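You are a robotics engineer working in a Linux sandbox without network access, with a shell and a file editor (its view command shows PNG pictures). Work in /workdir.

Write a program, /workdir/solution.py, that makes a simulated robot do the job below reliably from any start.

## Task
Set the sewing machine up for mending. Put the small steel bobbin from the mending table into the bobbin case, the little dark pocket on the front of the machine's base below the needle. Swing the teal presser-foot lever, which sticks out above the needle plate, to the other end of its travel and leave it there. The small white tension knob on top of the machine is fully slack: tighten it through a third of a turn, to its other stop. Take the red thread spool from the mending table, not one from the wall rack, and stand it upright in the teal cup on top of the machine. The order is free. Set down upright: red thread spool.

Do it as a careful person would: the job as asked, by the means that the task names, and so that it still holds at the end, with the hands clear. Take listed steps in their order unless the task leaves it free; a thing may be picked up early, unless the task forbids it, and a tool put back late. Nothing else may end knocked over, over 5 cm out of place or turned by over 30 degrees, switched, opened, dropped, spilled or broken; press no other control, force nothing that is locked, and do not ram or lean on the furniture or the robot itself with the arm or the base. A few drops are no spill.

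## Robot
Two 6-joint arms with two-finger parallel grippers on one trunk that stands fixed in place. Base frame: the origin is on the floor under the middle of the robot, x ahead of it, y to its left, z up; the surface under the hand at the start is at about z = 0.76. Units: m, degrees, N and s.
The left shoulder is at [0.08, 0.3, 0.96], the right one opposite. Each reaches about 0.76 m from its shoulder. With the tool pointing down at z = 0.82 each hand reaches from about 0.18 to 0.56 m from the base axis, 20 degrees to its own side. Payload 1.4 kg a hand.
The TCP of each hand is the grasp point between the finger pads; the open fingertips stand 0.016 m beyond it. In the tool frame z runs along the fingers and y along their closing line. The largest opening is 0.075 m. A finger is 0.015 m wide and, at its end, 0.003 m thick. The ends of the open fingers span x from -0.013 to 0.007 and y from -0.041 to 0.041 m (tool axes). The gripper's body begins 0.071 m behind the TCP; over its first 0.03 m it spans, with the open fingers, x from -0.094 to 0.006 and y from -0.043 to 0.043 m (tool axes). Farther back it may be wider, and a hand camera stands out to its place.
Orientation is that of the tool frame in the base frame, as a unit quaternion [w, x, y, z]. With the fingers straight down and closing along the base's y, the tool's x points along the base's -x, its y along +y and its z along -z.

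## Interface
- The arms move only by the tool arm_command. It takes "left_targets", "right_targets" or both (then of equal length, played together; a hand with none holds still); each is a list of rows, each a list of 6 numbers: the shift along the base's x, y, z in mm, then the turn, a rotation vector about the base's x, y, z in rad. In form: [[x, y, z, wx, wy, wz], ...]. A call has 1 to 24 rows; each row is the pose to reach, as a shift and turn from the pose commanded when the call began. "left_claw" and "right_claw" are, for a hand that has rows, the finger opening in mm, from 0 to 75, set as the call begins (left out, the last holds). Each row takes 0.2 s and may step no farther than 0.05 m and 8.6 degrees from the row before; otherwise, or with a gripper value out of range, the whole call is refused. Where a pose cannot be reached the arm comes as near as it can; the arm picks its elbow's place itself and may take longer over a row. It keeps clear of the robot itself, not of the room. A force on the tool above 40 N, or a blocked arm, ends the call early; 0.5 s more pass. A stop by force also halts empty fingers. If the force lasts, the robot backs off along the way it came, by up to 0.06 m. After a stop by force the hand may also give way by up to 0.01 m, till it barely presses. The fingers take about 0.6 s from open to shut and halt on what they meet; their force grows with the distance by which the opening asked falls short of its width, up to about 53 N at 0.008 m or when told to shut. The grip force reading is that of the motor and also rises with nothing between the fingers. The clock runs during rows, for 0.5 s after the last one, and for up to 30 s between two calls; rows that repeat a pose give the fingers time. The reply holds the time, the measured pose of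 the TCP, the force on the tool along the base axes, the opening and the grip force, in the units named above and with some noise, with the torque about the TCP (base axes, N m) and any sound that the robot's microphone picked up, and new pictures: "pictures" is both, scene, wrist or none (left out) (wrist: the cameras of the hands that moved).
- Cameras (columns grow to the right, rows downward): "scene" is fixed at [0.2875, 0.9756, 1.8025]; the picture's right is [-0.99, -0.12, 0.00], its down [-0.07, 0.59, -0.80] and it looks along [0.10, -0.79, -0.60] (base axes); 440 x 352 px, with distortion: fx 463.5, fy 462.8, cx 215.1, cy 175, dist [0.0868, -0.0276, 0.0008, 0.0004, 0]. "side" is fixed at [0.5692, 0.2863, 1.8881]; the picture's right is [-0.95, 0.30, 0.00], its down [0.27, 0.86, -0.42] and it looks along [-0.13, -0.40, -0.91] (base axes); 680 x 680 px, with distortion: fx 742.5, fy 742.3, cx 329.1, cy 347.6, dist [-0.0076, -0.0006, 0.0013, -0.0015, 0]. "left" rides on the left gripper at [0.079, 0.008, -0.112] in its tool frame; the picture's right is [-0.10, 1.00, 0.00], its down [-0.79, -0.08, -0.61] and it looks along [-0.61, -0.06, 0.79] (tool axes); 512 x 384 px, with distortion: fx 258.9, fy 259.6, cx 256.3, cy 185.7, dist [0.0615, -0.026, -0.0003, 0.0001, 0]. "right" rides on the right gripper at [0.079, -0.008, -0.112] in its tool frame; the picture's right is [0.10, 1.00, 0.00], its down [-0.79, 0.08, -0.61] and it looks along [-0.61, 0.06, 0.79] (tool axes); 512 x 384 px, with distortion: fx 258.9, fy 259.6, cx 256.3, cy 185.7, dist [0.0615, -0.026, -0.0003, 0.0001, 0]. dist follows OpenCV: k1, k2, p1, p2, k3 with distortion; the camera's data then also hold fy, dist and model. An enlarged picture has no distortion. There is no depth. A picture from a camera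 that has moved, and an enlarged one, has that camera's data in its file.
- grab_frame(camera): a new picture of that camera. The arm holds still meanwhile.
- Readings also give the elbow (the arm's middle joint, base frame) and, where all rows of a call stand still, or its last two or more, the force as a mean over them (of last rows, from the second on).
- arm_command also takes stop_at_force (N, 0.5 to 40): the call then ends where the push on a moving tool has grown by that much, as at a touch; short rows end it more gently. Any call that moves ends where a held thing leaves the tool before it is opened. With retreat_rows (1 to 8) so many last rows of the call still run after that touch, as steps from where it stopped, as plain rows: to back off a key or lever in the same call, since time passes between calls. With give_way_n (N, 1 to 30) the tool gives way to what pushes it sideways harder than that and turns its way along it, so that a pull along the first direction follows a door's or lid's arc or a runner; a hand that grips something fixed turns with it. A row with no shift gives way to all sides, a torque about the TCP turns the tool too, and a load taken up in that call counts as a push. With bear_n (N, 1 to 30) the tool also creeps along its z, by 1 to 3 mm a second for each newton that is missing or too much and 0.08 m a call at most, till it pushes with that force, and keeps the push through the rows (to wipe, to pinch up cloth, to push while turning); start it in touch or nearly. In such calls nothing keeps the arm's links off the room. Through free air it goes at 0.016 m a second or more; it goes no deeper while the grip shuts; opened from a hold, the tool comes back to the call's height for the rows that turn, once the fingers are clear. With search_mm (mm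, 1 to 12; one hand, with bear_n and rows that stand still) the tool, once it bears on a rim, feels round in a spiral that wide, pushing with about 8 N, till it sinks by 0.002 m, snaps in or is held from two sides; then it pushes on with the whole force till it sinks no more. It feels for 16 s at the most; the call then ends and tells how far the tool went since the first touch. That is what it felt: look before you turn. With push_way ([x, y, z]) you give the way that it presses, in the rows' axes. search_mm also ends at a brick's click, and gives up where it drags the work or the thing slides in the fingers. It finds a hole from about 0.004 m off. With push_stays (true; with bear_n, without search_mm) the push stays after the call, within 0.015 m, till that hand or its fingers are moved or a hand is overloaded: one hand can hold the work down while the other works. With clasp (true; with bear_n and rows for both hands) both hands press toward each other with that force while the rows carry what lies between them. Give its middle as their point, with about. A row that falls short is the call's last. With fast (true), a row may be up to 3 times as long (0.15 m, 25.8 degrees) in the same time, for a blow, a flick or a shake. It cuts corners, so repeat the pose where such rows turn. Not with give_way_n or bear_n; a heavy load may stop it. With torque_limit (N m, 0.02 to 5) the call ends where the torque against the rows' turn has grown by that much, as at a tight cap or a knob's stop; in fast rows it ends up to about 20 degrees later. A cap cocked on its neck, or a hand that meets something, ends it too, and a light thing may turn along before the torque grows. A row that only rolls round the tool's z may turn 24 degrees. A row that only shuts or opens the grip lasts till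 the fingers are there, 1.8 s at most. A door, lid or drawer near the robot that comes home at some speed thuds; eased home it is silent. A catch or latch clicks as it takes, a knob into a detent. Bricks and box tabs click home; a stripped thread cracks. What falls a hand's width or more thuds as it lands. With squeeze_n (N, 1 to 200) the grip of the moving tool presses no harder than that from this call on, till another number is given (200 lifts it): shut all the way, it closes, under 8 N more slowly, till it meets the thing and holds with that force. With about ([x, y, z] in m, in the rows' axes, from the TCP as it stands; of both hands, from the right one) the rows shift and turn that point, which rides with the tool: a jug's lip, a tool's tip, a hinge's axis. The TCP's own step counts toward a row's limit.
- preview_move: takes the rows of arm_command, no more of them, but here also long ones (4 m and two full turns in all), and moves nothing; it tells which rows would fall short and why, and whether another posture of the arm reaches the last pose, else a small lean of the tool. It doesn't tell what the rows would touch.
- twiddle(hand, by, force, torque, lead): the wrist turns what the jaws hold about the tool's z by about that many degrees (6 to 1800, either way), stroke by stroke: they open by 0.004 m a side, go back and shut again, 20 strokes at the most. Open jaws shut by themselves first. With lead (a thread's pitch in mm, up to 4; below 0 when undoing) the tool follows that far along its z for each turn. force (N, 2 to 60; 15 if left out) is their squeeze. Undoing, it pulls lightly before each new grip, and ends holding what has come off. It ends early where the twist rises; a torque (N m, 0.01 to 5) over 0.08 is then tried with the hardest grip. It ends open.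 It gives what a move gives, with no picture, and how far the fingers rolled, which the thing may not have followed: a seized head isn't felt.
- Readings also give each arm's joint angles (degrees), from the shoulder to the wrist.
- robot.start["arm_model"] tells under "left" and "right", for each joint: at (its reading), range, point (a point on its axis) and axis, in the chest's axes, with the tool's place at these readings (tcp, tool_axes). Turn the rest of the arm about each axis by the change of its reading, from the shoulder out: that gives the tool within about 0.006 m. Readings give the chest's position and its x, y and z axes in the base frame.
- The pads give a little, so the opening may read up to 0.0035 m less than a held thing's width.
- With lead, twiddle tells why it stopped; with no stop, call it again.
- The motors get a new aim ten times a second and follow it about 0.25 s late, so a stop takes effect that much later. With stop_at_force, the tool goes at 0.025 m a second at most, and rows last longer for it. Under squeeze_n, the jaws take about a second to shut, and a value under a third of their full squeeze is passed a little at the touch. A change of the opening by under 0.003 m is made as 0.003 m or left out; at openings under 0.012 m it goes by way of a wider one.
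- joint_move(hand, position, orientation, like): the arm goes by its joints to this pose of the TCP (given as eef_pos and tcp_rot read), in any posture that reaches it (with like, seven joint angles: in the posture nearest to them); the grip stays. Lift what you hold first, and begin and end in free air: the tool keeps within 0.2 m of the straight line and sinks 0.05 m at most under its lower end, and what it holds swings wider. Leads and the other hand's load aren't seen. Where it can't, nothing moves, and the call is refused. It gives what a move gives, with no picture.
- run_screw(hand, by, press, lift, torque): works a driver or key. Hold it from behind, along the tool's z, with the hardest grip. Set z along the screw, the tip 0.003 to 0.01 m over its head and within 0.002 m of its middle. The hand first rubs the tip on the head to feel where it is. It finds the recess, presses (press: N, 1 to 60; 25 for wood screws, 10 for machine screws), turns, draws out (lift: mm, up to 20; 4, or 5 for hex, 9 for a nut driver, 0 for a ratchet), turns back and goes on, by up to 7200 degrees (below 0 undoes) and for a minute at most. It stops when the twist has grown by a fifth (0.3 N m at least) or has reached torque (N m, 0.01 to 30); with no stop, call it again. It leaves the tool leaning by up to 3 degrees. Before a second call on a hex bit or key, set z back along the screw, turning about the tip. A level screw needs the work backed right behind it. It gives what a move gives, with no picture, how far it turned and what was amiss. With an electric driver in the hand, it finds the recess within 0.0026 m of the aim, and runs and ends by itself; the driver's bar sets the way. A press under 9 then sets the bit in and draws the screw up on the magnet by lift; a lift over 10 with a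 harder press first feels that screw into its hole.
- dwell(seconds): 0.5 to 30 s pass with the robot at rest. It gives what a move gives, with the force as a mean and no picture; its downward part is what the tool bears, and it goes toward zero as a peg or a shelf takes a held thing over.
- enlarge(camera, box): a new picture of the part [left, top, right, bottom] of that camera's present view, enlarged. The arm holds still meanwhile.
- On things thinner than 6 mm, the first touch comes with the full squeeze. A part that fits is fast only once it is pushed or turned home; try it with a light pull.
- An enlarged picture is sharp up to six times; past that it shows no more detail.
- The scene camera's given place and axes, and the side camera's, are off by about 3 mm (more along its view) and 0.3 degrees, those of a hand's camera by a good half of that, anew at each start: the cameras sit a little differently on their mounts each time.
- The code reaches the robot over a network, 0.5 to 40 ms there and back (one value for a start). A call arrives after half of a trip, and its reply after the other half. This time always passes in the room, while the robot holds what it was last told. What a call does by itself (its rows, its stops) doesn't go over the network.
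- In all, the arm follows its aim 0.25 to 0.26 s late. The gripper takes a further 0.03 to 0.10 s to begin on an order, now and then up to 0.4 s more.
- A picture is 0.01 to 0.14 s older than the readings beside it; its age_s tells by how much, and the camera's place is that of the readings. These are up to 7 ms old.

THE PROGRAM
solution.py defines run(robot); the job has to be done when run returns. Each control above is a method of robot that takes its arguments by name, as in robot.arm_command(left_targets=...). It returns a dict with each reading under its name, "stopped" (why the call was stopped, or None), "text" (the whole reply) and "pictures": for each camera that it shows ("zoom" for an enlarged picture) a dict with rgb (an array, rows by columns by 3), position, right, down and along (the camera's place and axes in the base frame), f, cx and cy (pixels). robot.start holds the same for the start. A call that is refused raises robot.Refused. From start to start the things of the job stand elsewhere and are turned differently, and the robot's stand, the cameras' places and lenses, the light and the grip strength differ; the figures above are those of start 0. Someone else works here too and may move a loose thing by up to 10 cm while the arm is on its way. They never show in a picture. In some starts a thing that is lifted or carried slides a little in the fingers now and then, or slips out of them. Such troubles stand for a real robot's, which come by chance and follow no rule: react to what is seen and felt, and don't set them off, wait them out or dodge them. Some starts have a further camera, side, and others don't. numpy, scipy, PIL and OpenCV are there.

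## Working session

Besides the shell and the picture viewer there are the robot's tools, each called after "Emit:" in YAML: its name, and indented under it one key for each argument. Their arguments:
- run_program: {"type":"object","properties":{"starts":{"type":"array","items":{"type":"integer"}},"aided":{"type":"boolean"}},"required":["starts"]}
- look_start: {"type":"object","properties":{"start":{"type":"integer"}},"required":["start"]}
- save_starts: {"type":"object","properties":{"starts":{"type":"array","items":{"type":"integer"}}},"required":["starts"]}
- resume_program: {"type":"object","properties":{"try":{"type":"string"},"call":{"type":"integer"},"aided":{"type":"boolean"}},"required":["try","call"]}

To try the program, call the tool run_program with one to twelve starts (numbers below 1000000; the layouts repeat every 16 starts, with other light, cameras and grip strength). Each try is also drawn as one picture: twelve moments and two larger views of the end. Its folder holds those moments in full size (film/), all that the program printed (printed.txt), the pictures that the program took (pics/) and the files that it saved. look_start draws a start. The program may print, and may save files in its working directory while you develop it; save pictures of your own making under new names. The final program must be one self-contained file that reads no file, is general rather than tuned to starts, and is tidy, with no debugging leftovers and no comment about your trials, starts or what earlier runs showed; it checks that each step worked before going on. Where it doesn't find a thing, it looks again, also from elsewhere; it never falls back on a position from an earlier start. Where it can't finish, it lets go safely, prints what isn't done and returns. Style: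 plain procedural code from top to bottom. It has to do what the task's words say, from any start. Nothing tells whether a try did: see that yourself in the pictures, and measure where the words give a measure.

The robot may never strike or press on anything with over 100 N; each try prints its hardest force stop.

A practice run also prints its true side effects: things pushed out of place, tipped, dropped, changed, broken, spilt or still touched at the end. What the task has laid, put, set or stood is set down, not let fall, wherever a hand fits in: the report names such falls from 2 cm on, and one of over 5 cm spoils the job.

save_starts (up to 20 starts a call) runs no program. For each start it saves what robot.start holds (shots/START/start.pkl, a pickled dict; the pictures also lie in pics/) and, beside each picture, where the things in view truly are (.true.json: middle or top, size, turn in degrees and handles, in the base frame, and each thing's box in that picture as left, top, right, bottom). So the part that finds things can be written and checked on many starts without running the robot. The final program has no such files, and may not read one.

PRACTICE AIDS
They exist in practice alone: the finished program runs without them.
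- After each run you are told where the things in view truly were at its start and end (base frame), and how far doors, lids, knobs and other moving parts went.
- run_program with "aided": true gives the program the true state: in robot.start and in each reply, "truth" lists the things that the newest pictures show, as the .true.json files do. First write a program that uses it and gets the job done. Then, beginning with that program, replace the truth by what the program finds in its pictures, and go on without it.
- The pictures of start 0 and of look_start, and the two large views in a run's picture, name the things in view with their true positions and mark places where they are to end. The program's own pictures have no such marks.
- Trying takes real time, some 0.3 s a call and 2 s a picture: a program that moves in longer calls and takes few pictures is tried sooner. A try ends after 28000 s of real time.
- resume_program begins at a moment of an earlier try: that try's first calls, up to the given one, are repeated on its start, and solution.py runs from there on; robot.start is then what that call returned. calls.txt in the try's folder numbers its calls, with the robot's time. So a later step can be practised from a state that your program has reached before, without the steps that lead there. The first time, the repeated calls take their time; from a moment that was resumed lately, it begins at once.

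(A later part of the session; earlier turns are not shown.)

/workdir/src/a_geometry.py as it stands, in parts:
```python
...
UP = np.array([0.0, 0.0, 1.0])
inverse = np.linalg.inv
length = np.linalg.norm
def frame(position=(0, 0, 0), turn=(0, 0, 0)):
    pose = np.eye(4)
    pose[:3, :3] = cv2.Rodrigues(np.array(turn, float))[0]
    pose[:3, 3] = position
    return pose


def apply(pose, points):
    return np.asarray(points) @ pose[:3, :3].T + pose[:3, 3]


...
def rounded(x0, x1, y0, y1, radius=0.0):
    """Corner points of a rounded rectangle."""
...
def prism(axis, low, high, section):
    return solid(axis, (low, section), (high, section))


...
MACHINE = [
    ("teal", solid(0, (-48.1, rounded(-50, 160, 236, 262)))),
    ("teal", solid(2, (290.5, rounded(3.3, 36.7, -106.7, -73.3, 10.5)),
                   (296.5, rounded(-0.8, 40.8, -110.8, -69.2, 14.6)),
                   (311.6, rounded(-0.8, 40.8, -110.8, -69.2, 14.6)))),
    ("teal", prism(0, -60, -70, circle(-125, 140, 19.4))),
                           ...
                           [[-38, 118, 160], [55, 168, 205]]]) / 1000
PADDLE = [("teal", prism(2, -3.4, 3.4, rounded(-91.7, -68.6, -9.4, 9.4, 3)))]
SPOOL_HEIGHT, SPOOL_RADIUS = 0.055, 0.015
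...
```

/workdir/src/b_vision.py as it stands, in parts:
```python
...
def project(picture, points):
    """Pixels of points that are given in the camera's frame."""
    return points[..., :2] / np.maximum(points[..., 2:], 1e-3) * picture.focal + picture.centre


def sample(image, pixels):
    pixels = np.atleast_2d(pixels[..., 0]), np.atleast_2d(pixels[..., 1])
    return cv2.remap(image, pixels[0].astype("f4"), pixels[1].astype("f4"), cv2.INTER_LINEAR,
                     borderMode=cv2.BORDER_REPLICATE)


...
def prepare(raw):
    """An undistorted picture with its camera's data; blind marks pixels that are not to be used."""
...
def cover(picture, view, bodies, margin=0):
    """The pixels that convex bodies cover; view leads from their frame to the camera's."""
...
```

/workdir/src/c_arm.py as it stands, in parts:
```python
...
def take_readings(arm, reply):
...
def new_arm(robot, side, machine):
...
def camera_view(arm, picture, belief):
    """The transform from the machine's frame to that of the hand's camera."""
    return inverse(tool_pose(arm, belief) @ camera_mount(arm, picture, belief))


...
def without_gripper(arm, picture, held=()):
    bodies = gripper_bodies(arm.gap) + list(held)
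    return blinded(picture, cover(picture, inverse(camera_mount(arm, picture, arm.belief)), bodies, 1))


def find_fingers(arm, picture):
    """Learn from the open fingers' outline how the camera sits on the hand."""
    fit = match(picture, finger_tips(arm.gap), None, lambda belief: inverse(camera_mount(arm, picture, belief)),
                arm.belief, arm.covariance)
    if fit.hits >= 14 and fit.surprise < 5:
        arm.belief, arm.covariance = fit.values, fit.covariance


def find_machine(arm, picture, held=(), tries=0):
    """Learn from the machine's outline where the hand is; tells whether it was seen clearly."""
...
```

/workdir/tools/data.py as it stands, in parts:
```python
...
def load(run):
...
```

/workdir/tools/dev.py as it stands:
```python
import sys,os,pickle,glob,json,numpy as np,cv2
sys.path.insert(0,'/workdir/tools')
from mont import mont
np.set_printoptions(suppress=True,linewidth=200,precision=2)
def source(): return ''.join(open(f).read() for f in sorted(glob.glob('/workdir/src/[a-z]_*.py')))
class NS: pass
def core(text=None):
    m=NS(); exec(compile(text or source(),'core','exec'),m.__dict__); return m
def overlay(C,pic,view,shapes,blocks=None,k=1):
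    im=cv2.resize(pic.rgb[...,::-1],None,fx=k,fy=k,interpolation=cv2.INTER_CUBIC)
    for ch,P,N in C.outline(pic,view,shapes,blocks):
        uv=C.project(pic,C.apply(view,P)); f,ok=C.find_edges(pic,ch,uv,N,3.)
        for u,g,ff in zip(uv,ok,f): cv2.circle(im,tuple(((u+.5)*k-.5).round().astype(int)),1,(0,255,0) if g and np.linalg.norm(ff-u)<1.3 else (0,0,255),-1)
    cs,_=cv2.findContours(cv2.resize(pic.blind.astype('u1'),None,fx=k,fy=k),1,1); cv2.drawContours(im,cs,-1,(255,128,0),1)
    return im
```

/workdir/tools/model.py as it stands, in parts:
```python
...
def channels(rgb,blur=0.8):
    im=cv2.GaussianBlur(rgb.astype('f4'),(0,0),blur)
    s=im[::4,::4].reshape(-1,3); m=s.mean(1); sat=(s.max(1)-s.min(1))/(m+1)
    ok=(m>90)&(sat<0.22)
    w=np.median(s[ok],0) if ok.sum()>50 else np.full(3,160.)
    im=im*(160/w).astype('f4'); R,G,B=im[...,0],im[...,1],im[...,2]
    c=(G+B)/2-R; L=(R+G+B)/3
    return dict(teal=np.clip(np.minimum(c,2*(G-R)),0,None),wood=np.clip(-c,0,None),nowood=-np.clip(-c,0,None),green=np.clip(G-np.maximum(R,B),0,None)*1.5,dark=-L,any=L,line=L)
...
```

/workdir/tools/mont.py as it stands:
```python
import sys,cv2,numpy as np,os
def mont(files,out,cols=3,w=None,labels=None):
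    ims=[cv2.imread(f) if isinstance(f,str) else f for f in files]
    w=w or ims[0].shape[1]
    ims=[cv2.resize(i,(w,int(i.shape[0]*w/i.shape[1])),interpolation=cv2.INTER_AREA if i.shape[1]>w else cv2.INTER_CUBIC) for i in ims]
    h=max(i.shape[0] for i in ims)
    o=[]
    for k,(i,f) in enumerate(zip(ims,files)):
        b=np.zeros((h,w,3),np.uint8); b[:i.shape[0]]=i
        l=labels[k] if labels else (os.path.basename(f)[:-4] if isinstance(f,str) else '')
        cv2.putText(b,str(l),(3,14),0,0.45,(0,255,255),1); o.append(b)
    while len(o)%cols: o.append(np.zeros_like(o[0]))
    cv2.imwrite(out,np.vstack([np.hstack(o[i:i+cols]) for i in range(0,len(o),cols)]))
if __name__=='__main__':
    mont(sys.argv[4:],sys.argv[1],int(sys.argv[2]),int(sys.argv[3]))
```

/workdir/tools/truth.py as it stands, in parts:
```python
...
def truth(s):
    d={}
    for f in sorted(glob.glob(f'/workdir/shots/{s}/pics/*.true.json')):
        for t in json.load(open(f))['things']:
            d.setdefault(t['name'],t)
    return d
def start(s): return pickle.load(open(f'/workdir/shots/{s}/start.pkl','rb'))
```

Emit:
run_program:
  starts: [4]
  aided: true

```text
start 4: the program ran to its end; ended at 69 s after 54 calls; force stops 0; side effects: none; picture: runs/008_start4/film.png
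truly, at the start (base frame, m): wound bobbin middle [0.468, -0.094, 0.766], turned -4.0 degrees; sewing machine bobbin case top [0.543, 0.046, 0.792], turned -90.0 degrees; sewing machine foot lever middle [0.589, 0.002, 0.948], turned to 0.0 degrees (shut 0.0, open 35.0); sewing machine tension dial middle [0.658, -0.04, 1.06], turned to 0.0 degrees (shut 0.0, open 120.0); red thread spool middle [0.463, -0.252, 0.787], turned 27.0 degrees; sewing machine spool cup top [0.668, -0.19, 1.052], turned -90.0 degrees; blue thread spool middle [0.448, -0.35, 0.787], turned 0.0 degrees; white thread spool middle [0.458, -0.39, 0.787], turned 0.0 degrees; denim patch middle [0.447, 0.243, 0.761], its own corners [[0.488, 0.166, 0.761], [0.513, 0.292, 0.761], [0.408, 0.319, 0.761], [0.384, 0.193, 0.761]], 100% lying open; sewing machine power switch middle [0.556, -0.25, 0.796], turned to -0.0 degrees (shut 0.0, open 20.0); sewing machine stitch dial middle [0.581, -0.225, 0.9], turned to 0.0 degrees (shut 0.0, open 120.0); bobbin winder spindle middle [0.6, -0.48, 0.8], turned to -0.0 degrees (shut 0.0, open 360.0); sewing machine hand wheel middle [0.658, -0.302, 1.0], turned to -0.0 degrees (shut 0.0, open 360.0); bobbin winder button middle [0.56, -0.52, 0.797], slid to -0.0 (shut 0.0, open 0.003); bobbin winder middle [0.588, -0.52, 0.788], turned -90.0 degrees; sewing machine middle [0.633, -0.1, 0.916], turned -90.0 degrees
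truly, at the end (base frame, m): wound bobbin middle [0.468, -0.094, 0.766], turned -4.0 degrees; sewing machine bobbin case top [0.543, 0.046, 0.792], turned -90.0 degrees; sewing machine foot lever middle [0.589, 0.002, 0.948], turned to 0.0 degrees (shut 0.0, open 35.0); sewing machine tension dial middle [0.658, -0.04, 1.06], turned to 0.0 degrees (shut 0.0, open 120.0); red thread spool middle [0.463, -0.252, 0.787], turned 27.0 degrees; sewing machine spool cup top [0.668, -0.19, 1.052], turned -90.0 degrees; sewing machine power switch middle [0.556, -0.25, 0.796], turned to -0.0 degrees (shut 0.0, open 20.0); sewing machine stitch dial middle [0.581, -0.225, 0.9], turned to 0.0 degrees (shut 0.0, open 120.0); denim patch middle [0.447, 0.243, 0.761], its own corners [[0.488, 0.166, 0.761], [0.513, 0.292, 0.761], [0.408, 0.319, 0.761], [0.384, 0.193, 0.761]], 100% lying open; blue thread spool middle [0.448, -0.35, 0.787], turned 0.0 degrees; white thread spool middle [0.458, -0.39, 0.787], turned 0.0 degrees; sewing machine middle [0.633, -0.1, 0.916], turned -90.0 degrees; sewing machine hand wheel middle [0.658, -0.302, 1.0], turned to -0.0 degrees (shut 0.0, open 360.0); sewing machine start button middle [0.604, 0.048, 0.94], slid to -0.0 (shut 0.0, open 0.003); bobbin winder spindle middle [0.6, -0.48, 0.8], turned to -0.0 degrees (shut 0.0, open 360.0); sewing machine needle bar middle [0.636, 0.046, 0.914], slid to -0.0 (shut 0.0, open 0.024)
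truly, parts that move: sewing machine foot lever turns from 0 (shut) to 35 (open) degrees: 0 at the start, 0 to 0 on the way, 0 at the end; sewing machine tension dial turns from 0 (shut) to 120 (open) degrees: 0 at the start, 0 to 0 on the way, 0 at the end; sewing machine power switch turns from 0 (shut) to 20 (open) degrees: -0 at the start, -0 to -0 on the way, -0 at the end; sewing machine stitch dial turns from 0 (shut) to 120 (open) degrees: 0 at the start, 0 to 0 on the way, 0 at the end; bobbin winder spindle turns from 0 (shut) to 360 (open) degrees: -0 at the start, -0 to -0 on the way, -0 at the end; sewing machine hand wheel turns from 0 (shut) to 360 (open) degrees: -0 at the start, -0 to -0 on the way, -0 at the end; bobbin winder button slides from 0 (shut) to 3 (open) mm: -0 at the start, -0 to -0 on the way, -0 at the end; sewing machine start button slides from 0 (shut) to 3 (open) mm: -0 at the start, -0 to -0 on the way, -0 at the end
 0.3, 0.24, 0.24, 0.38, 0.31]]
     dq [7.15, -48.65, 56.47, 0.47, 6.28, 3.72] behind [-0.16, 0.05, 0.45, 0.34, -0.43, -0.03] mm [-1.4 -0.4 -4.8]
goal 0
     dq [-3.82, 14.98, 50.51, -59.73, -7.9, -4.42] behind [0.07, 0.24, 0.2, -0.68, 0.06, 0.09] mm [ 0.3  0.5 -0.8]
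   left 0.9
goal 1
     dq [0.6, 0.82, 0.66, -1.71, 0.49, 0.39] behind [0.14, 0.01, 0.05, -0.09, -0.05, 0.08] mm [-0.3  1.1 -0.1]
     dq [0.09, 0.0, 0.01, -0.01, -0.17, 0.05] behind [0.12, 0.02, 0.06, -0.22, 0.54, 0.11] mm [ 0.5 -0.6  0.1]
   left 0.7
goal 2
     dq [0.13, -1.72, 1.14, 0.41, 0.62, 0.11] behind [0.07, -0.07, -0.02, 0.16, 0.41, 0.05] mm [-0.1 -0.7  0.1]
   left 0.7
goal 3
     dq [0.24, 0.17, 0.1, -0.19, 0.54, 0.15] behind [0.0, -0.15, -0.4, 0.57, -0.11, 0.1] mm [0.9 0.7 1.6]
     dq [0.0, -0.12, -0.08, -0.1, -0.11, 0.07] behind [0.07, -0.12, -0.08, 0.27, -0.04, -0.0] mm [-0.3  0.6  0.4]
   left 0.7
goal 4
     dq [0.14, 0.62, -2.44, 2.2, 0.02, 0.07] behind [0.15, 0.16, -0.9, 0.5, 0.14, 0.12] mm [3.6 1.7 2.7]
     dq [0.09, 0.12, -0.22, -0.79, -0.01, 0.08] behind [-0.14, -0.11, 0.08, -0.23, -0.26, -0.25] mm [ 0.5 -0.3  0.9]
     dq [-0.04, -0.04, -0.12, 0.07, -0.0, -0.15] behind [0.03, -0.0, -0.08, 0.12, -0.16, 0.01] mm [-0.   0.7  0.2]
   left 0.7
goal 5
     dq [-0.04, -2.74, 1.36, 1.91, -0.29, -0.08] behind [0.02, 0.3, -0.08, -0.18, -0.09, -0.14] mm [ 0.5  0.4 -0.9]
     dq [0.02, 0.26, -0.02, -0.25, -0.07, -0.1] behind [0.1, 0.1, 0.07, -0.35, -0.15, -0.12] mm [ 0.2  1.1 -0.1]
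     dq [0.07, 0.12, -0.0, -0.22, -0.21, -0.12] behind [0.11, -0.16, -0.1, 0.07, -0.01, -0.05] mm [0.5 0.9 1.4]
     dq [0.08, -0.12, -0.02, -0.12, -0.08, -0.07] behind [0.05, 0.12, -0.06, 0.47, 0.22, 0.04] mm [-1.1 -0.6 -1.8]
     dq [0.05, 0.12, -0.01, 0.35, 0.21, 0.0] behind [0.11, 0.03, 0.04, -0.26, 0.18, 0.19] mm [0.4 0.5 0.3]
   left 0.7
goal 6
     dq [-2.51, 1.73, -3.91, 2.11, -1.9, -1.34] behind [-0.04, 0.42, -0.51, -0.19, -0.18, 0.14] mm [2.9 1.  0.9]
     dq [0.01, 0.32, -0.11, -0.87, -0.09, 0.11] behind [-0.09, 0.12, 0.07, -0.57, -0.08, 0.02] mm [ 1.2 -0.1  0.4]
     dq [-0.07, 0.17, -0.07, -0.36, -0.02, 0.05] behind [-0.02, -0.0, -0.13, -0.13, 0.02, 0.07] mm [1.2 0.1 1.1]
     dq [-0.05, 0.02, -0.09, -0.24, -0.05, 0.06] behind [-0.12, 0.06, -0.1, 0.36, -0.05, 0.01] mm [-0.4 -0.8 -0.8]
     dq [-0.09, 0.08, -0.07, 0.26, 0.03, 0.03] behind [-0.04, 0.03, -0.08, 0.05, -0.17, 0.04] mm [0.2 0.3 0.1]
   left 0.4
lag [[-0.16, -0.67, -0.46, -0.45, 0.08, -0.19], [0.28, 0.63, 0.33, 0.45, 0.37, 0.3]]
```

```bash
cd /workdir && cat > tools/t11.py <<'E'
from dev import *; from data import load
C=core(); ims=[]; lab=[]
for run in ['006_start21','006_start1000','006_start4','006_start12']:
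    V,T,L=load(run); O=V[0]['O']; robot=C.Record(start=L[0]['reply'])
    for h in('right','left'):
        arm=C.new_arm(robot,h,C.frame(O)); C.find_fingers(arm,C.prepare(robot.start['pictures'][h])); first=True
        for v in V:
            if v['cam']!=h or v['tag']=='start': continue
            C.take_readings(arm,v['state']); p=C.prepare(v); ok=C.find_machine(arm,p,tries=20000 if first else 0); first=False
            for n,S,hh in(('red thread spool',C.SPOOL,.0275),('wound bobbin',C.BOBBIN,.006)):
                P=np.r_[np.array(T[n]['centre'][:2])-O[:2],0]; view=C.camera_view(arm,p,arm.belief)@C.frame(P)
                c=C.apply(view,[0,0,hh]); u=C.project(p,c); r=int(p.focal[0]/c[2]*(hh+.012))
                if c[2]>0 and (u>r*.7).all() and (u<np.array([512,384])-r*.7).all() and C.without_gripper(arm,p).blind[int(u[1]),int(u[0])]==0:
                    k=110/r; im=overlay(C,p,view,S,k=k); im=cv2.getRectSubPix(im,(220,220),tuple(map(float,u*k)))
                    ims.append(im[::-1,::-1].copy()); lab.append(run[9:]+v['tag'])
mont(ims,'tmp/m.png',8,220,lab)
E
python3 tools/t11.py
```

```text
(no output)
```

View /workdir/tmp/m.png

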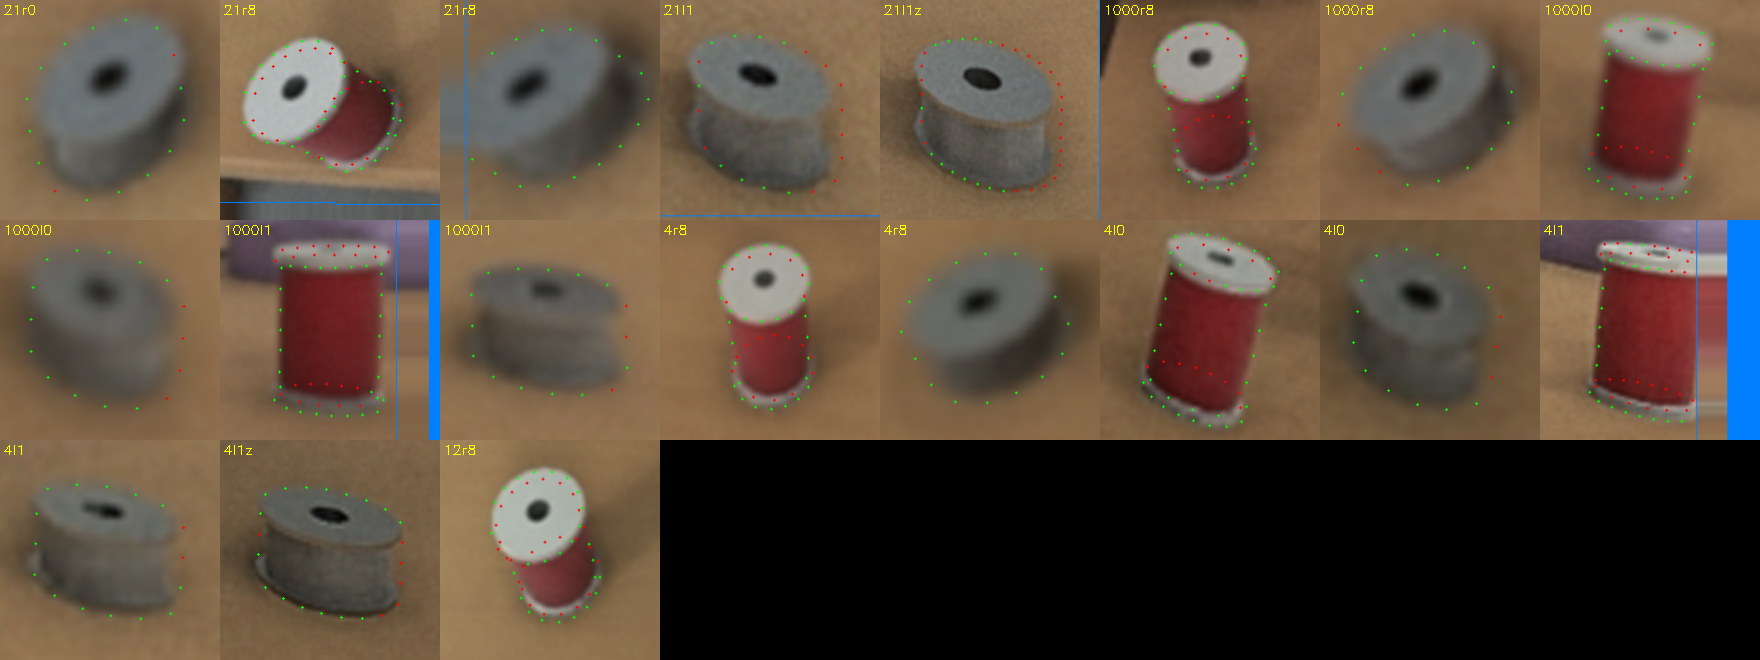

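```bash
cd /workdir && cat > src/e_table.py <<'E'


# ---------------------------------------------------------------- finding loose things on the table

CELL = 0.002
TABLE_GRID = np.stack(np.meshgrid(np.arange(-0.36, -0.07, CELL), np.arange(-0.44, 0.48, CELL), [0.0],
                                  indexing="ij"), -1)[:, :, 0]


def coloured(picture, colour):
    """The pixels that are red, grey or white."""
    light = picture.channels["seam"] + 5
    if colour == "red":
        return picture.channels["red"] > 0.4 * light
    grey = -picture.channels["plain"] < 0.22 * light
    return grey & (light > (135 if colour == "white" else 30))


def spots(picture, view, colour, height, radius):
    """Places at a height over the table where a round spot of a colour lies, the clearest first."""
    pixels = project(picture, apply(view, TABLE_GRID + height * UP))
    machine = cover(picture, view, [body for _, body in MACHINE] + [CASE], 1)
    seen = 1 - sample(np.maximum(picture.blind, machine), pixels)
    found = sample(coloured(picture, colour).astype("f4"), pixels) * seen
    span = np.arange(-15, 16) * CELL / radius
    distance = np.hypot(*np.meshgrid(span, span))
    shares = []
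    for kernel, least in ((distance < 0.85, 0.7), (abs(distance - 1.55) < 0.25, 0.4)):
        inside, visible = (cv2.filter2D(image, -1, kernel / kernel.sum()) for image in (found, seen))
        shares.append(inside / np.maximum(visible, 0.01) * (visible > least) + (visible <= least) * (least < 0.5))
    score = cv2.GaussianBlur(shares[0] - shares[1], (0, 0), 1)
    peaks = np.argwhere((score > 0.4) & (score == cv2.dilate(score, np.ones((21, 21), "u1"))))
    return [(TABLE_GRID[row, column], score[row, column]) for row, column in sorted(peaks, key=lambda peak: -score[tuple(peak)])]
E
python3 - <<'E'
s=open('/workdir/src/a_geometry.py').read()
s=s.replace("PADDLE = [","CASE = prism(2, 28, 47, rounded(-121, -88, 130, 162))\nPADDLE = [")
open('/workdir/src/a_geometry.py','w').write(s)
E
cat > tools/t12.py <<'E'
from dev import *; from data import load; from truth import *
C=core(); bad=[]; lab=[]
def test(name,p,view,T,O):
    out=name
    for col,h,r,names in(('red',.025,.013,['red thread spool']),('grey',.0115,.0103,['wound bobbin']),('white',.055,.015,['red thread spool','blue thread spool','white thread spool'])):
        P=[np.array(T[n]['centre'][:2])-O[:2] for n in names if n in T]
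        S=C.spots(p,view,col,h,r); out+=' | '+col
        for s,sc in S:
            e=min(C.length(s[:2]-q) for q in P)*1000; out+=' %.2f(%.0f)'%(sc,e)
            if e>45 and col!='red':
                u=C.project(p,C.apply(view,s+h*C.UP)); bad.append(cv2.getRectSubPix(p.rgb[...,::-1].copy(),(70,70),tuple(map(float,u)))); lab.append('%s %s %.2f'%(name,col,sc))
    if '-v' in sys.argv: print(out)
for run in ['006_start21','006_start1000','006_start4','006_start12']:
    V,T,L=load(run); O=V[0]['O']; robot=C.Record(start=L[0]['reply'])
    for h in('right','left'):
        arm=C.new_arm(robot,h,C.frame(O)); C.find_fingers(arm,C.prepare(robot.start['pictures'][h])); first=True
        for v in V:
            if v['cam']!=h or v['tag']=='start': continue
            C.take_readings(arm,v['state']); p=C.prepare(v); ok=C.find_machine(arm,p,tries=20000 if first else 0); first=False
            if v['tag'] in('r0','r8','l0','l1'): test(run[9:]+v['tag'],C.without_gripper(arm,p),C.camera_view(arm,p,arm.belief),T,O)
for s in range(16):
    st=start(s); T=truth(s); O=np.array(T['sewing machine bobbin case']['top'])-[-0.105,0.146,0.032]
    for n in('scene','side'):
        p=C.prepare(st['pictures'][n]); test('%d%s'%(s,n),p,C.inverse(p.pose)@C.frame(O),T,O)
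mont(bad[:48],'tmp/m.png',12,140,lab)
E
python3 tools/t12.py -v
```

```text
21r0 | red | grey 0.87(4) 0.44(387) 0.42(307) | white 0.45(468)
21r8 | red 0.86(11) | grey 0.76(6) 0.57(371) 0.49(145) 0.46(349) 0.43(515) | white 0.91(1) 0.89(2) 0.61(30) 0.51(143)
21l0 | red 0.50(18) | grey 0.90(2) 0.61(303) 0.55(499) 0.46(200) 0.45(416) 0.42(437) | white 0.81(6) 0.80(4) 0.67(141) 0.66(56) 0.51(113) 0.51(100)
21l1 | red | grey 0.75(2) 0.41(417) | white 0.61(104) 0.55(70)
1000r0 | red | grey 0.69(187) 0.40(368) | white 0.46(530)
1000r8 | red 0.91(7) | grey 0.86(4) 0.58(329) 0.57(298) 0.48(168) 0.47(273) 0.46(415) | white 0.90(1) 0.87(2) 0.61(12) 0.55(166)
1000l0 | red 0.74(31) 0.71(27) | grey 0.80(4) 0.68(234) 0.59(347) 0.53(374) 0.47(144) 0.46(244) 0.46(276) 0.44(366) | white 0.93(2) 0.64(58) 0.62(10) 0.55(117)
1000l1 | red 0.68(64) 0.44(119) | grey 0.77(1) 0.63(127) | white 0.60(15) 0.56(68)
4r0 | red | grey 0.41(373) | white 0.56(532) 0.48(533)
4r8 | red 0.91(7) | grey 0.86(4) 0.59(293) 0.48(151) 0.48(317) 0.47(267) 0.44(366) | white 0.92(1) 0.88(2) 0.76(0) 0.55(83) 0.50(164) 0.48(157)
4l0 | red 0.75(34) 0.69(23) | grey 0.77(4) 0.58(410) 0.57(228) 0.49(334) 0.47(225) 0.44(352) | white 0.92(4) 0.89(6) 0.63(9) 0.60(56) 0.56(142) 0.52(111) 0.45(111)
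4l1 | red 0.67(64) 0.51(109) | grey 0.76(0) 0.68(342) 0.67(122) | white 0.66(16) 0.60(101) 0.57(54) 0.57(64)
12r0 | red | grey 0.86(3) 0.42(277) | white 0.53(525) 0.42(532)
12r8 | red 0.72(8) | grey 0.57(403) 0.49(237) 0.49(490) 0.48(379) 0.46(433) | white 0.90(0) 0.89(4) 0.72(0) 0.54(88) 0.44(166)
12l0 | red 0.52(30) 0.47(21) | grey 0.59(528) 0.57(334) 0.49(449) 0.43(472) | white 0.80(4) 0.60(7) 0.41(14)
12l1 | red | grey | white
0scene | red 0.78(14) | grey 0.84(7) 0.66(237) 0.59(220) 0.53(379) 0.53(360) 0.50(185) 0.48(467) 0.47(62) 0.45(198) 0.43(80) 0.41(442) 0.41(524) 0.41(131) 0.40(69) | white 0.95(14) 0.76(12) 0.75(400) 0.70(140) 0.64(71) 0.60(99) 0.57(367) 0.51(307)
0side | red 0.87(12) | grey 0.93(2) 0.53(119) 0.53(378) 0.52(91) 0.52(219) 0.52(324) 0.49(143) 0.49(114) 0.49(354) 0.48(517) 0.48(209) 0.47(386) 0.45(418) 0.44(207) 0.42(512) 0.42(206) 0.41(476) 0.41(268) | white 0.94(1) 0.68(314) 0.54(111) 0.53(539) 0.53(147) 0.51(132) 0.44(244) 0.43(188) 0.42(212)
1scene | red 0.79(13) | grey 0.85(4) 0.71(240) 0.66(270) 0.60(164) 0.60(313) 0.52(316) 0.51(163) 0.49(202) 0.49(102) 0.47(305) 0.47(332) 0.46(263) 0.44(192) 0.44(200) 0.44(136) 0.43(242) 0.42(243) 0.41(259) 0.41(259) 0.40(172) | white 0.63(166) 0.61(223) 0.54(260)
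1side | red 0.87(5) | grey 0.94(6) 0.58(491) 0.54(297) 0.54(380) 0.52(531) 0.50(404) 0.46(405) 0.44(440) 0.44(538) 0.40(520) | white 0.92(6) 0.59(219) 0.58(162) 0.56(6) 0.50(149) 0.46(265) 0.45(133) 0.41(165)
2scene | red 0.93(9) | grey 0.87(3) 0.56(319) 0.56(358) 0.55(205) 0.53(287) 0.49(270) 0.47(424) 0.47(216) 0.46(403) 0.43(138) | white 0.96(3) 0.53(104) 0.52(201) 0.51(300) 0.49(157) 0.43(388)
2side | red | grey 0.93(5) 0.66(350) 0.61(364) 0.58(359) 0.57(404) 0.56(426) 0.56(182) 0.53(244) 0.51(227) 0.49(297) 0.48(352) 0.48(363) 0.47(355) 0.45(389) 0.45(399) 0.43(350) 0.42(397) 0.42(430) 0.40(356) | white 0.90(4) 0.66(160) 0.60(164) 0.55(138) 0.55(172) 0.53(309) 0.52(124) 0.45(181) 0.43(103) 0.40(13) 0.40(60)
3scene | red 0.47(18) | grey 0.88(10) 0.53(288) 0.50(223) 0.47(280) 0.47(287) 0.45(285) 0.43(300) 0.41(197) 0.41(161) | white 0.93(7) 0.51(143) 0.49(196) 0.49(558) 0.48(577) 0.48(588) 0.46(580)
3side | red 0.74(14) | grey 0.93(3) 0.72(254) 0.63(448) 0.61(533) 0.56(239) 0.56(152) 0.54(502) 0.51(152) 0.51(184) 0.50(278) 0.50(155) 0.46(534) 0.46(208) 0.46(373) 0.46(130) 0.45(366) 0.44(483) 0.42(288) 0.41(448) 0.41(203) | white 0.91(4) 0.82(6) 0.79(6) 0.70(198) 0.60(240) 0.55(391) 0.54(111) 0.54(171) 0.52(225) 0.51(169)
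4scene | red | grey 0.92(4) 0.70(230) 0.52(172) 0.51(260) 0.49(212) 0.47(314) 0.43(289) 0.43(263) | white 0.96(2) 0.53(184) 0.51(168) 0.50(128) 0.47(120) 0.47(140) 0.43(103) 0.41(166) 0.40(142)
4side | red 0.76(5) | grey 0.90(6) 0.64(391) 0.59(362) 0.59(386) 0.58(271) 0.56(448) 0.55(204) 0.54(319) 0.50(410) 0.49(297) 0.46(357) 0.45(251) 0.44(92) 0.41(338) 0.40(321) 0.40(403) | white 0.88(4) 0.67(6) 0.63(213) 0.54(375) 0.53(306) 0.50(264) 0.47(407) 0.44(169) 0.43(426) 0.41(149)
5scene | red 0.46(10) | grey 0.92(2) 0.51(235) 0.50(176) 0.49(245) 0.49(381) 0.45(227) 0.45(273) 0.44(224) 0.44(493) 0.42(364) | white 0.67(169) 0.63(112) 0.58(6) 0.57(162) 0.51(4) 0.50(175) 0.50(142) 0.50(376) 0.49(72) 0.46(137)
5side | red 0.77(13) | grey 0.90(5) 0.53(427) 0.52(413) 0.52(147) 0.52(396) 0.51(405) 0.45(360) 0.43(198) 0.40(204) | white 0.90(5) 0.63(110) 0.60(150) 0.52(514) 0.52(544) 0.50(54) 0.50(533)
6scene | red 0.87(13) | grey 0.85(6) 0.71(408) 0.59(246) 0.55(236) 0.53(221) 0.51(168) 0.50(95) 0.48(221) 0.48(353) 0.47(345) 0.44(421) 0.42(225) 0.41(336) 0.41(329) | white 0.95(4) 0.67(89) 0.54(118)
6side | red | grey 0.93(4) 0.68(275) 0.59(352) 0.56(249) 0.54(170) 0.54(130) 0.52(153) 0.51(186) 0.51(256) 0.49(450) 0.47(263) 0.47(410) 0.44(338) 0.44(419) 0.44(390) 0.44(311) 0.43(303) 0.42(440) | white 0.91(3) 0.67(159) 0.60(164) 0.59(352) 0.55(125) 0.55(6) 0.54(179) 0.53(119) 0.51(140) 0.47(546) 0.45(139) 0.45(196) 0.40(447)
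7scene | red 0.92(10) | grey 0.92(2) 0.63(191) 0.55(464) 0.54(167) 0.51(164) 0.49(417) 0.45(125) 0.43(331) 0.43(180) 0.43(289) | white 0.97(1) 0.93(3) 0.55(162) 0.53(62) 0.50(264) 0.50(98) 0.45(62)
7side | red | grey 0.93(4) 0.72(383) 0.64(377) 0.60(430) 0.60(430) 0.57(392) 0.56(357) 0.55(320) 0.54(270) 0.54(135) 0.53(248) 0.53(208) 0.50(352) 0.50(370) 0.47(362) 0.46(319) 0.44(373) 0.44(382) | white 0.92(4) 0.78(512) 0.66(135) 0.54(49) 0.53(196) 0.53(52) 0.52(553) 0.48(406)
8scene | red 0.87(12) | grey 0.90(5) 0.55(240) 0.54(199) 0.51(345) 0.47(426) 0.43(290) 0.42(86) 0.41(377) 0.40(92) | white 0.94(4) 0.91(6) 0.47(123) 0.46(280) 0.45(396) 0.40(360)
8side | red | grey 0.94(2) 0.55(175) 0.53(380) 0.53(427) 0.52(194) 0.52(168) 0.51(194) 0.49(466) 0.47(222) | white 0.90(4) 0.65(606) 0.63(29) 0.58(162) 0.52(274)
9scene | red 0.91(11) | grey 0.92(12) 0.61(178) 0.55(376) 0.53(154) 0.50(458) 0.47(428) 0.46(425) 0.44(290) 0.43(332) 0.41(145) | white 0.97(10) 0.88(11) 0.64(208) 0.50(286) 0.49(118) 0.48(140) 0.41(140) 0.41(252)
9side | red | grey 0.93(2) 0.70(437) 0.62(252) 0.58(322) 0.55(436) 0.54(124) 0.49(398) 0.48(250) 0.48(246) 0.45(382) 0.45(245) 0.45(356) 0.45(168) 0.42(420) 0.42(299) 0.41(278) | white 0.89(1) 0.60(112) 0.53(79) 0.52(70) 0.46(30)
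10scene | red 0.67(14) | grey 0.91(6) 0.84(350) 0.58(283) 0.56(197) 0.53(352) 0.53(143) 0.52(391) 0.47(385) 0.46(152) 0.44(402) 0.42(180) 0.40(190) | white 0.91(3) 0.54(505) 0.50(54) 0.46(95)
10side | red 0.59(11) | grey 0.94(2) 0.56(195) 0.55(162) 0.54(281) 0.53(249) 0.49(446) 0.47(347) 0.46(382) 0.43(459) 0.42(332) 0.41(155) | white 0.90(1) 0.76(178) 0.65(4) 0.60(158) 0.54(115) 0.53(411) 0.52(133) 0.43(128) 0.41(169)
11scene | red 0.77(5) | grey 0.62(3) 0.62(204) 0.56(404) 0.56(535) 0.50(315) 0.49(189) 0.47(503) 0.47(177) 0.43(190) 0.42(83) 0.41(437) | white 0.97(6) 0.78(6) 0.71(4) 0.63(152) 0.58(617) 0.57(71) 0.55(638) 0.50(303) 0.49(628) 0.49(443) 0.48(397) 0.42(123) 0.41(95) 0.41(367)
11side | red | grey 0.94(4) 0.62(175) 0.55(414) 0.54(345) 0.51(302) 0.47(430) 0.45(448) 0.45(252) 0.44(419) 0.43(220) 0.42(173) | white 0.90(3) 0.65(38)
12scene | red 0.87(3) | grey 0.80(3) 0.71(251) 0.59(484) 0.58(467) 0.56(216) 0.52(283) 0.49(459) 0.47(166) 0.43(358) 0.41(223) 0.41(222) | white 0.97(8) 0.79(8) 0.78(8) 0.60(159) 0.54(108) 0.51(275) 0.50(376) 0.46(419)
12side | red | grey 0.93(4) 0.64(365) 0.52(282) 0.52(252) 0.49(375) 0.47(205) 0.46(395) 0.46(331) 0.43(342) 0.42(239) 0.41(310) 0.41(338) | white 0.90(2) 0.61(127) 0.58(11) 0.51(549) 0.50(22) 0.48(373) 0.48(628)
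13scene | red | grey 0.92(3) 0.67(233) 0.59(403) 0.59(393) 0.58(331) 0.57(402) 0.57(401) 0.55(405) 0.54(299) 0.53(292) 0.53(285) 0.46(197) 0.44(303) 0.43(263) 0.42(212) 0.41(235) 0.41(361) 0.40(213) | white 0.93(4) 0.90(4) 0.60(646) 0.53(222) 0.52(637) 0.51(266) 0.51(555) 0.50(516) 0.48(567)
13side | red 0.44(12) | grey 0.94(1) 0.63(233) 0.58(448) 0.54(283) 0.53(390) 0.52(114) 0.50(441) 0.49(111) 0.49(245) 0.48(447) 0.47(138) 0.44(487) 0.44(339) 0.43(433) 0.42(279) | white 0.90(0) 0.85(3) 0.85(3) 0.64(130) 0.53(460) 0.51(400)
14scene | red 0.90(12) | grey 0.86(4) 0.64(299) 0.52(105) 0.50(185) 0.49(244) 0.44(238) 0.43(244) | white 0.90(2) 0.88(202) 0.60(102) 0.56(467) 0.52(153) 0.45(398)
14side | red | grey 0.93(3) 0.70(388) 0.70(231) 0.64(202) 0.64(191) 0.55(325) 0.55(137) 0.51(390) 0.50(565) 0.50(488) 0.49(306) 0.44(224) 0.43(291) 0.42(573) 0.42(420) | white 0.88(3) 0.52(107) 0.47(444) 0.45(36) 0.44(434) 0.44(418) 0.40(47)
15scene | red 0.84(13) | grey 0.88(5) 0.58(277) 0.55(203) 0.52(37) 0.45(388) 0.45(180) 0.41(167) | white 0.93(4) 0.76(381) 0.59(416) 0.45(157)
15side | red | grey 0.94(4) 0.55(411) 0.55(56) 0.51(283) 0.49(341) 0.48(458) 0.45(446) 0.43(434) 0.43(372) 0.43(367) 0.41(304) | white 0.92(4) 0.87(3) 0.85(2) 0.77(171) 0.59(182) 0.56(56) 0.55(308) 0.54(115) 0.52(171) 0.47(116) 0.43(138)
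```

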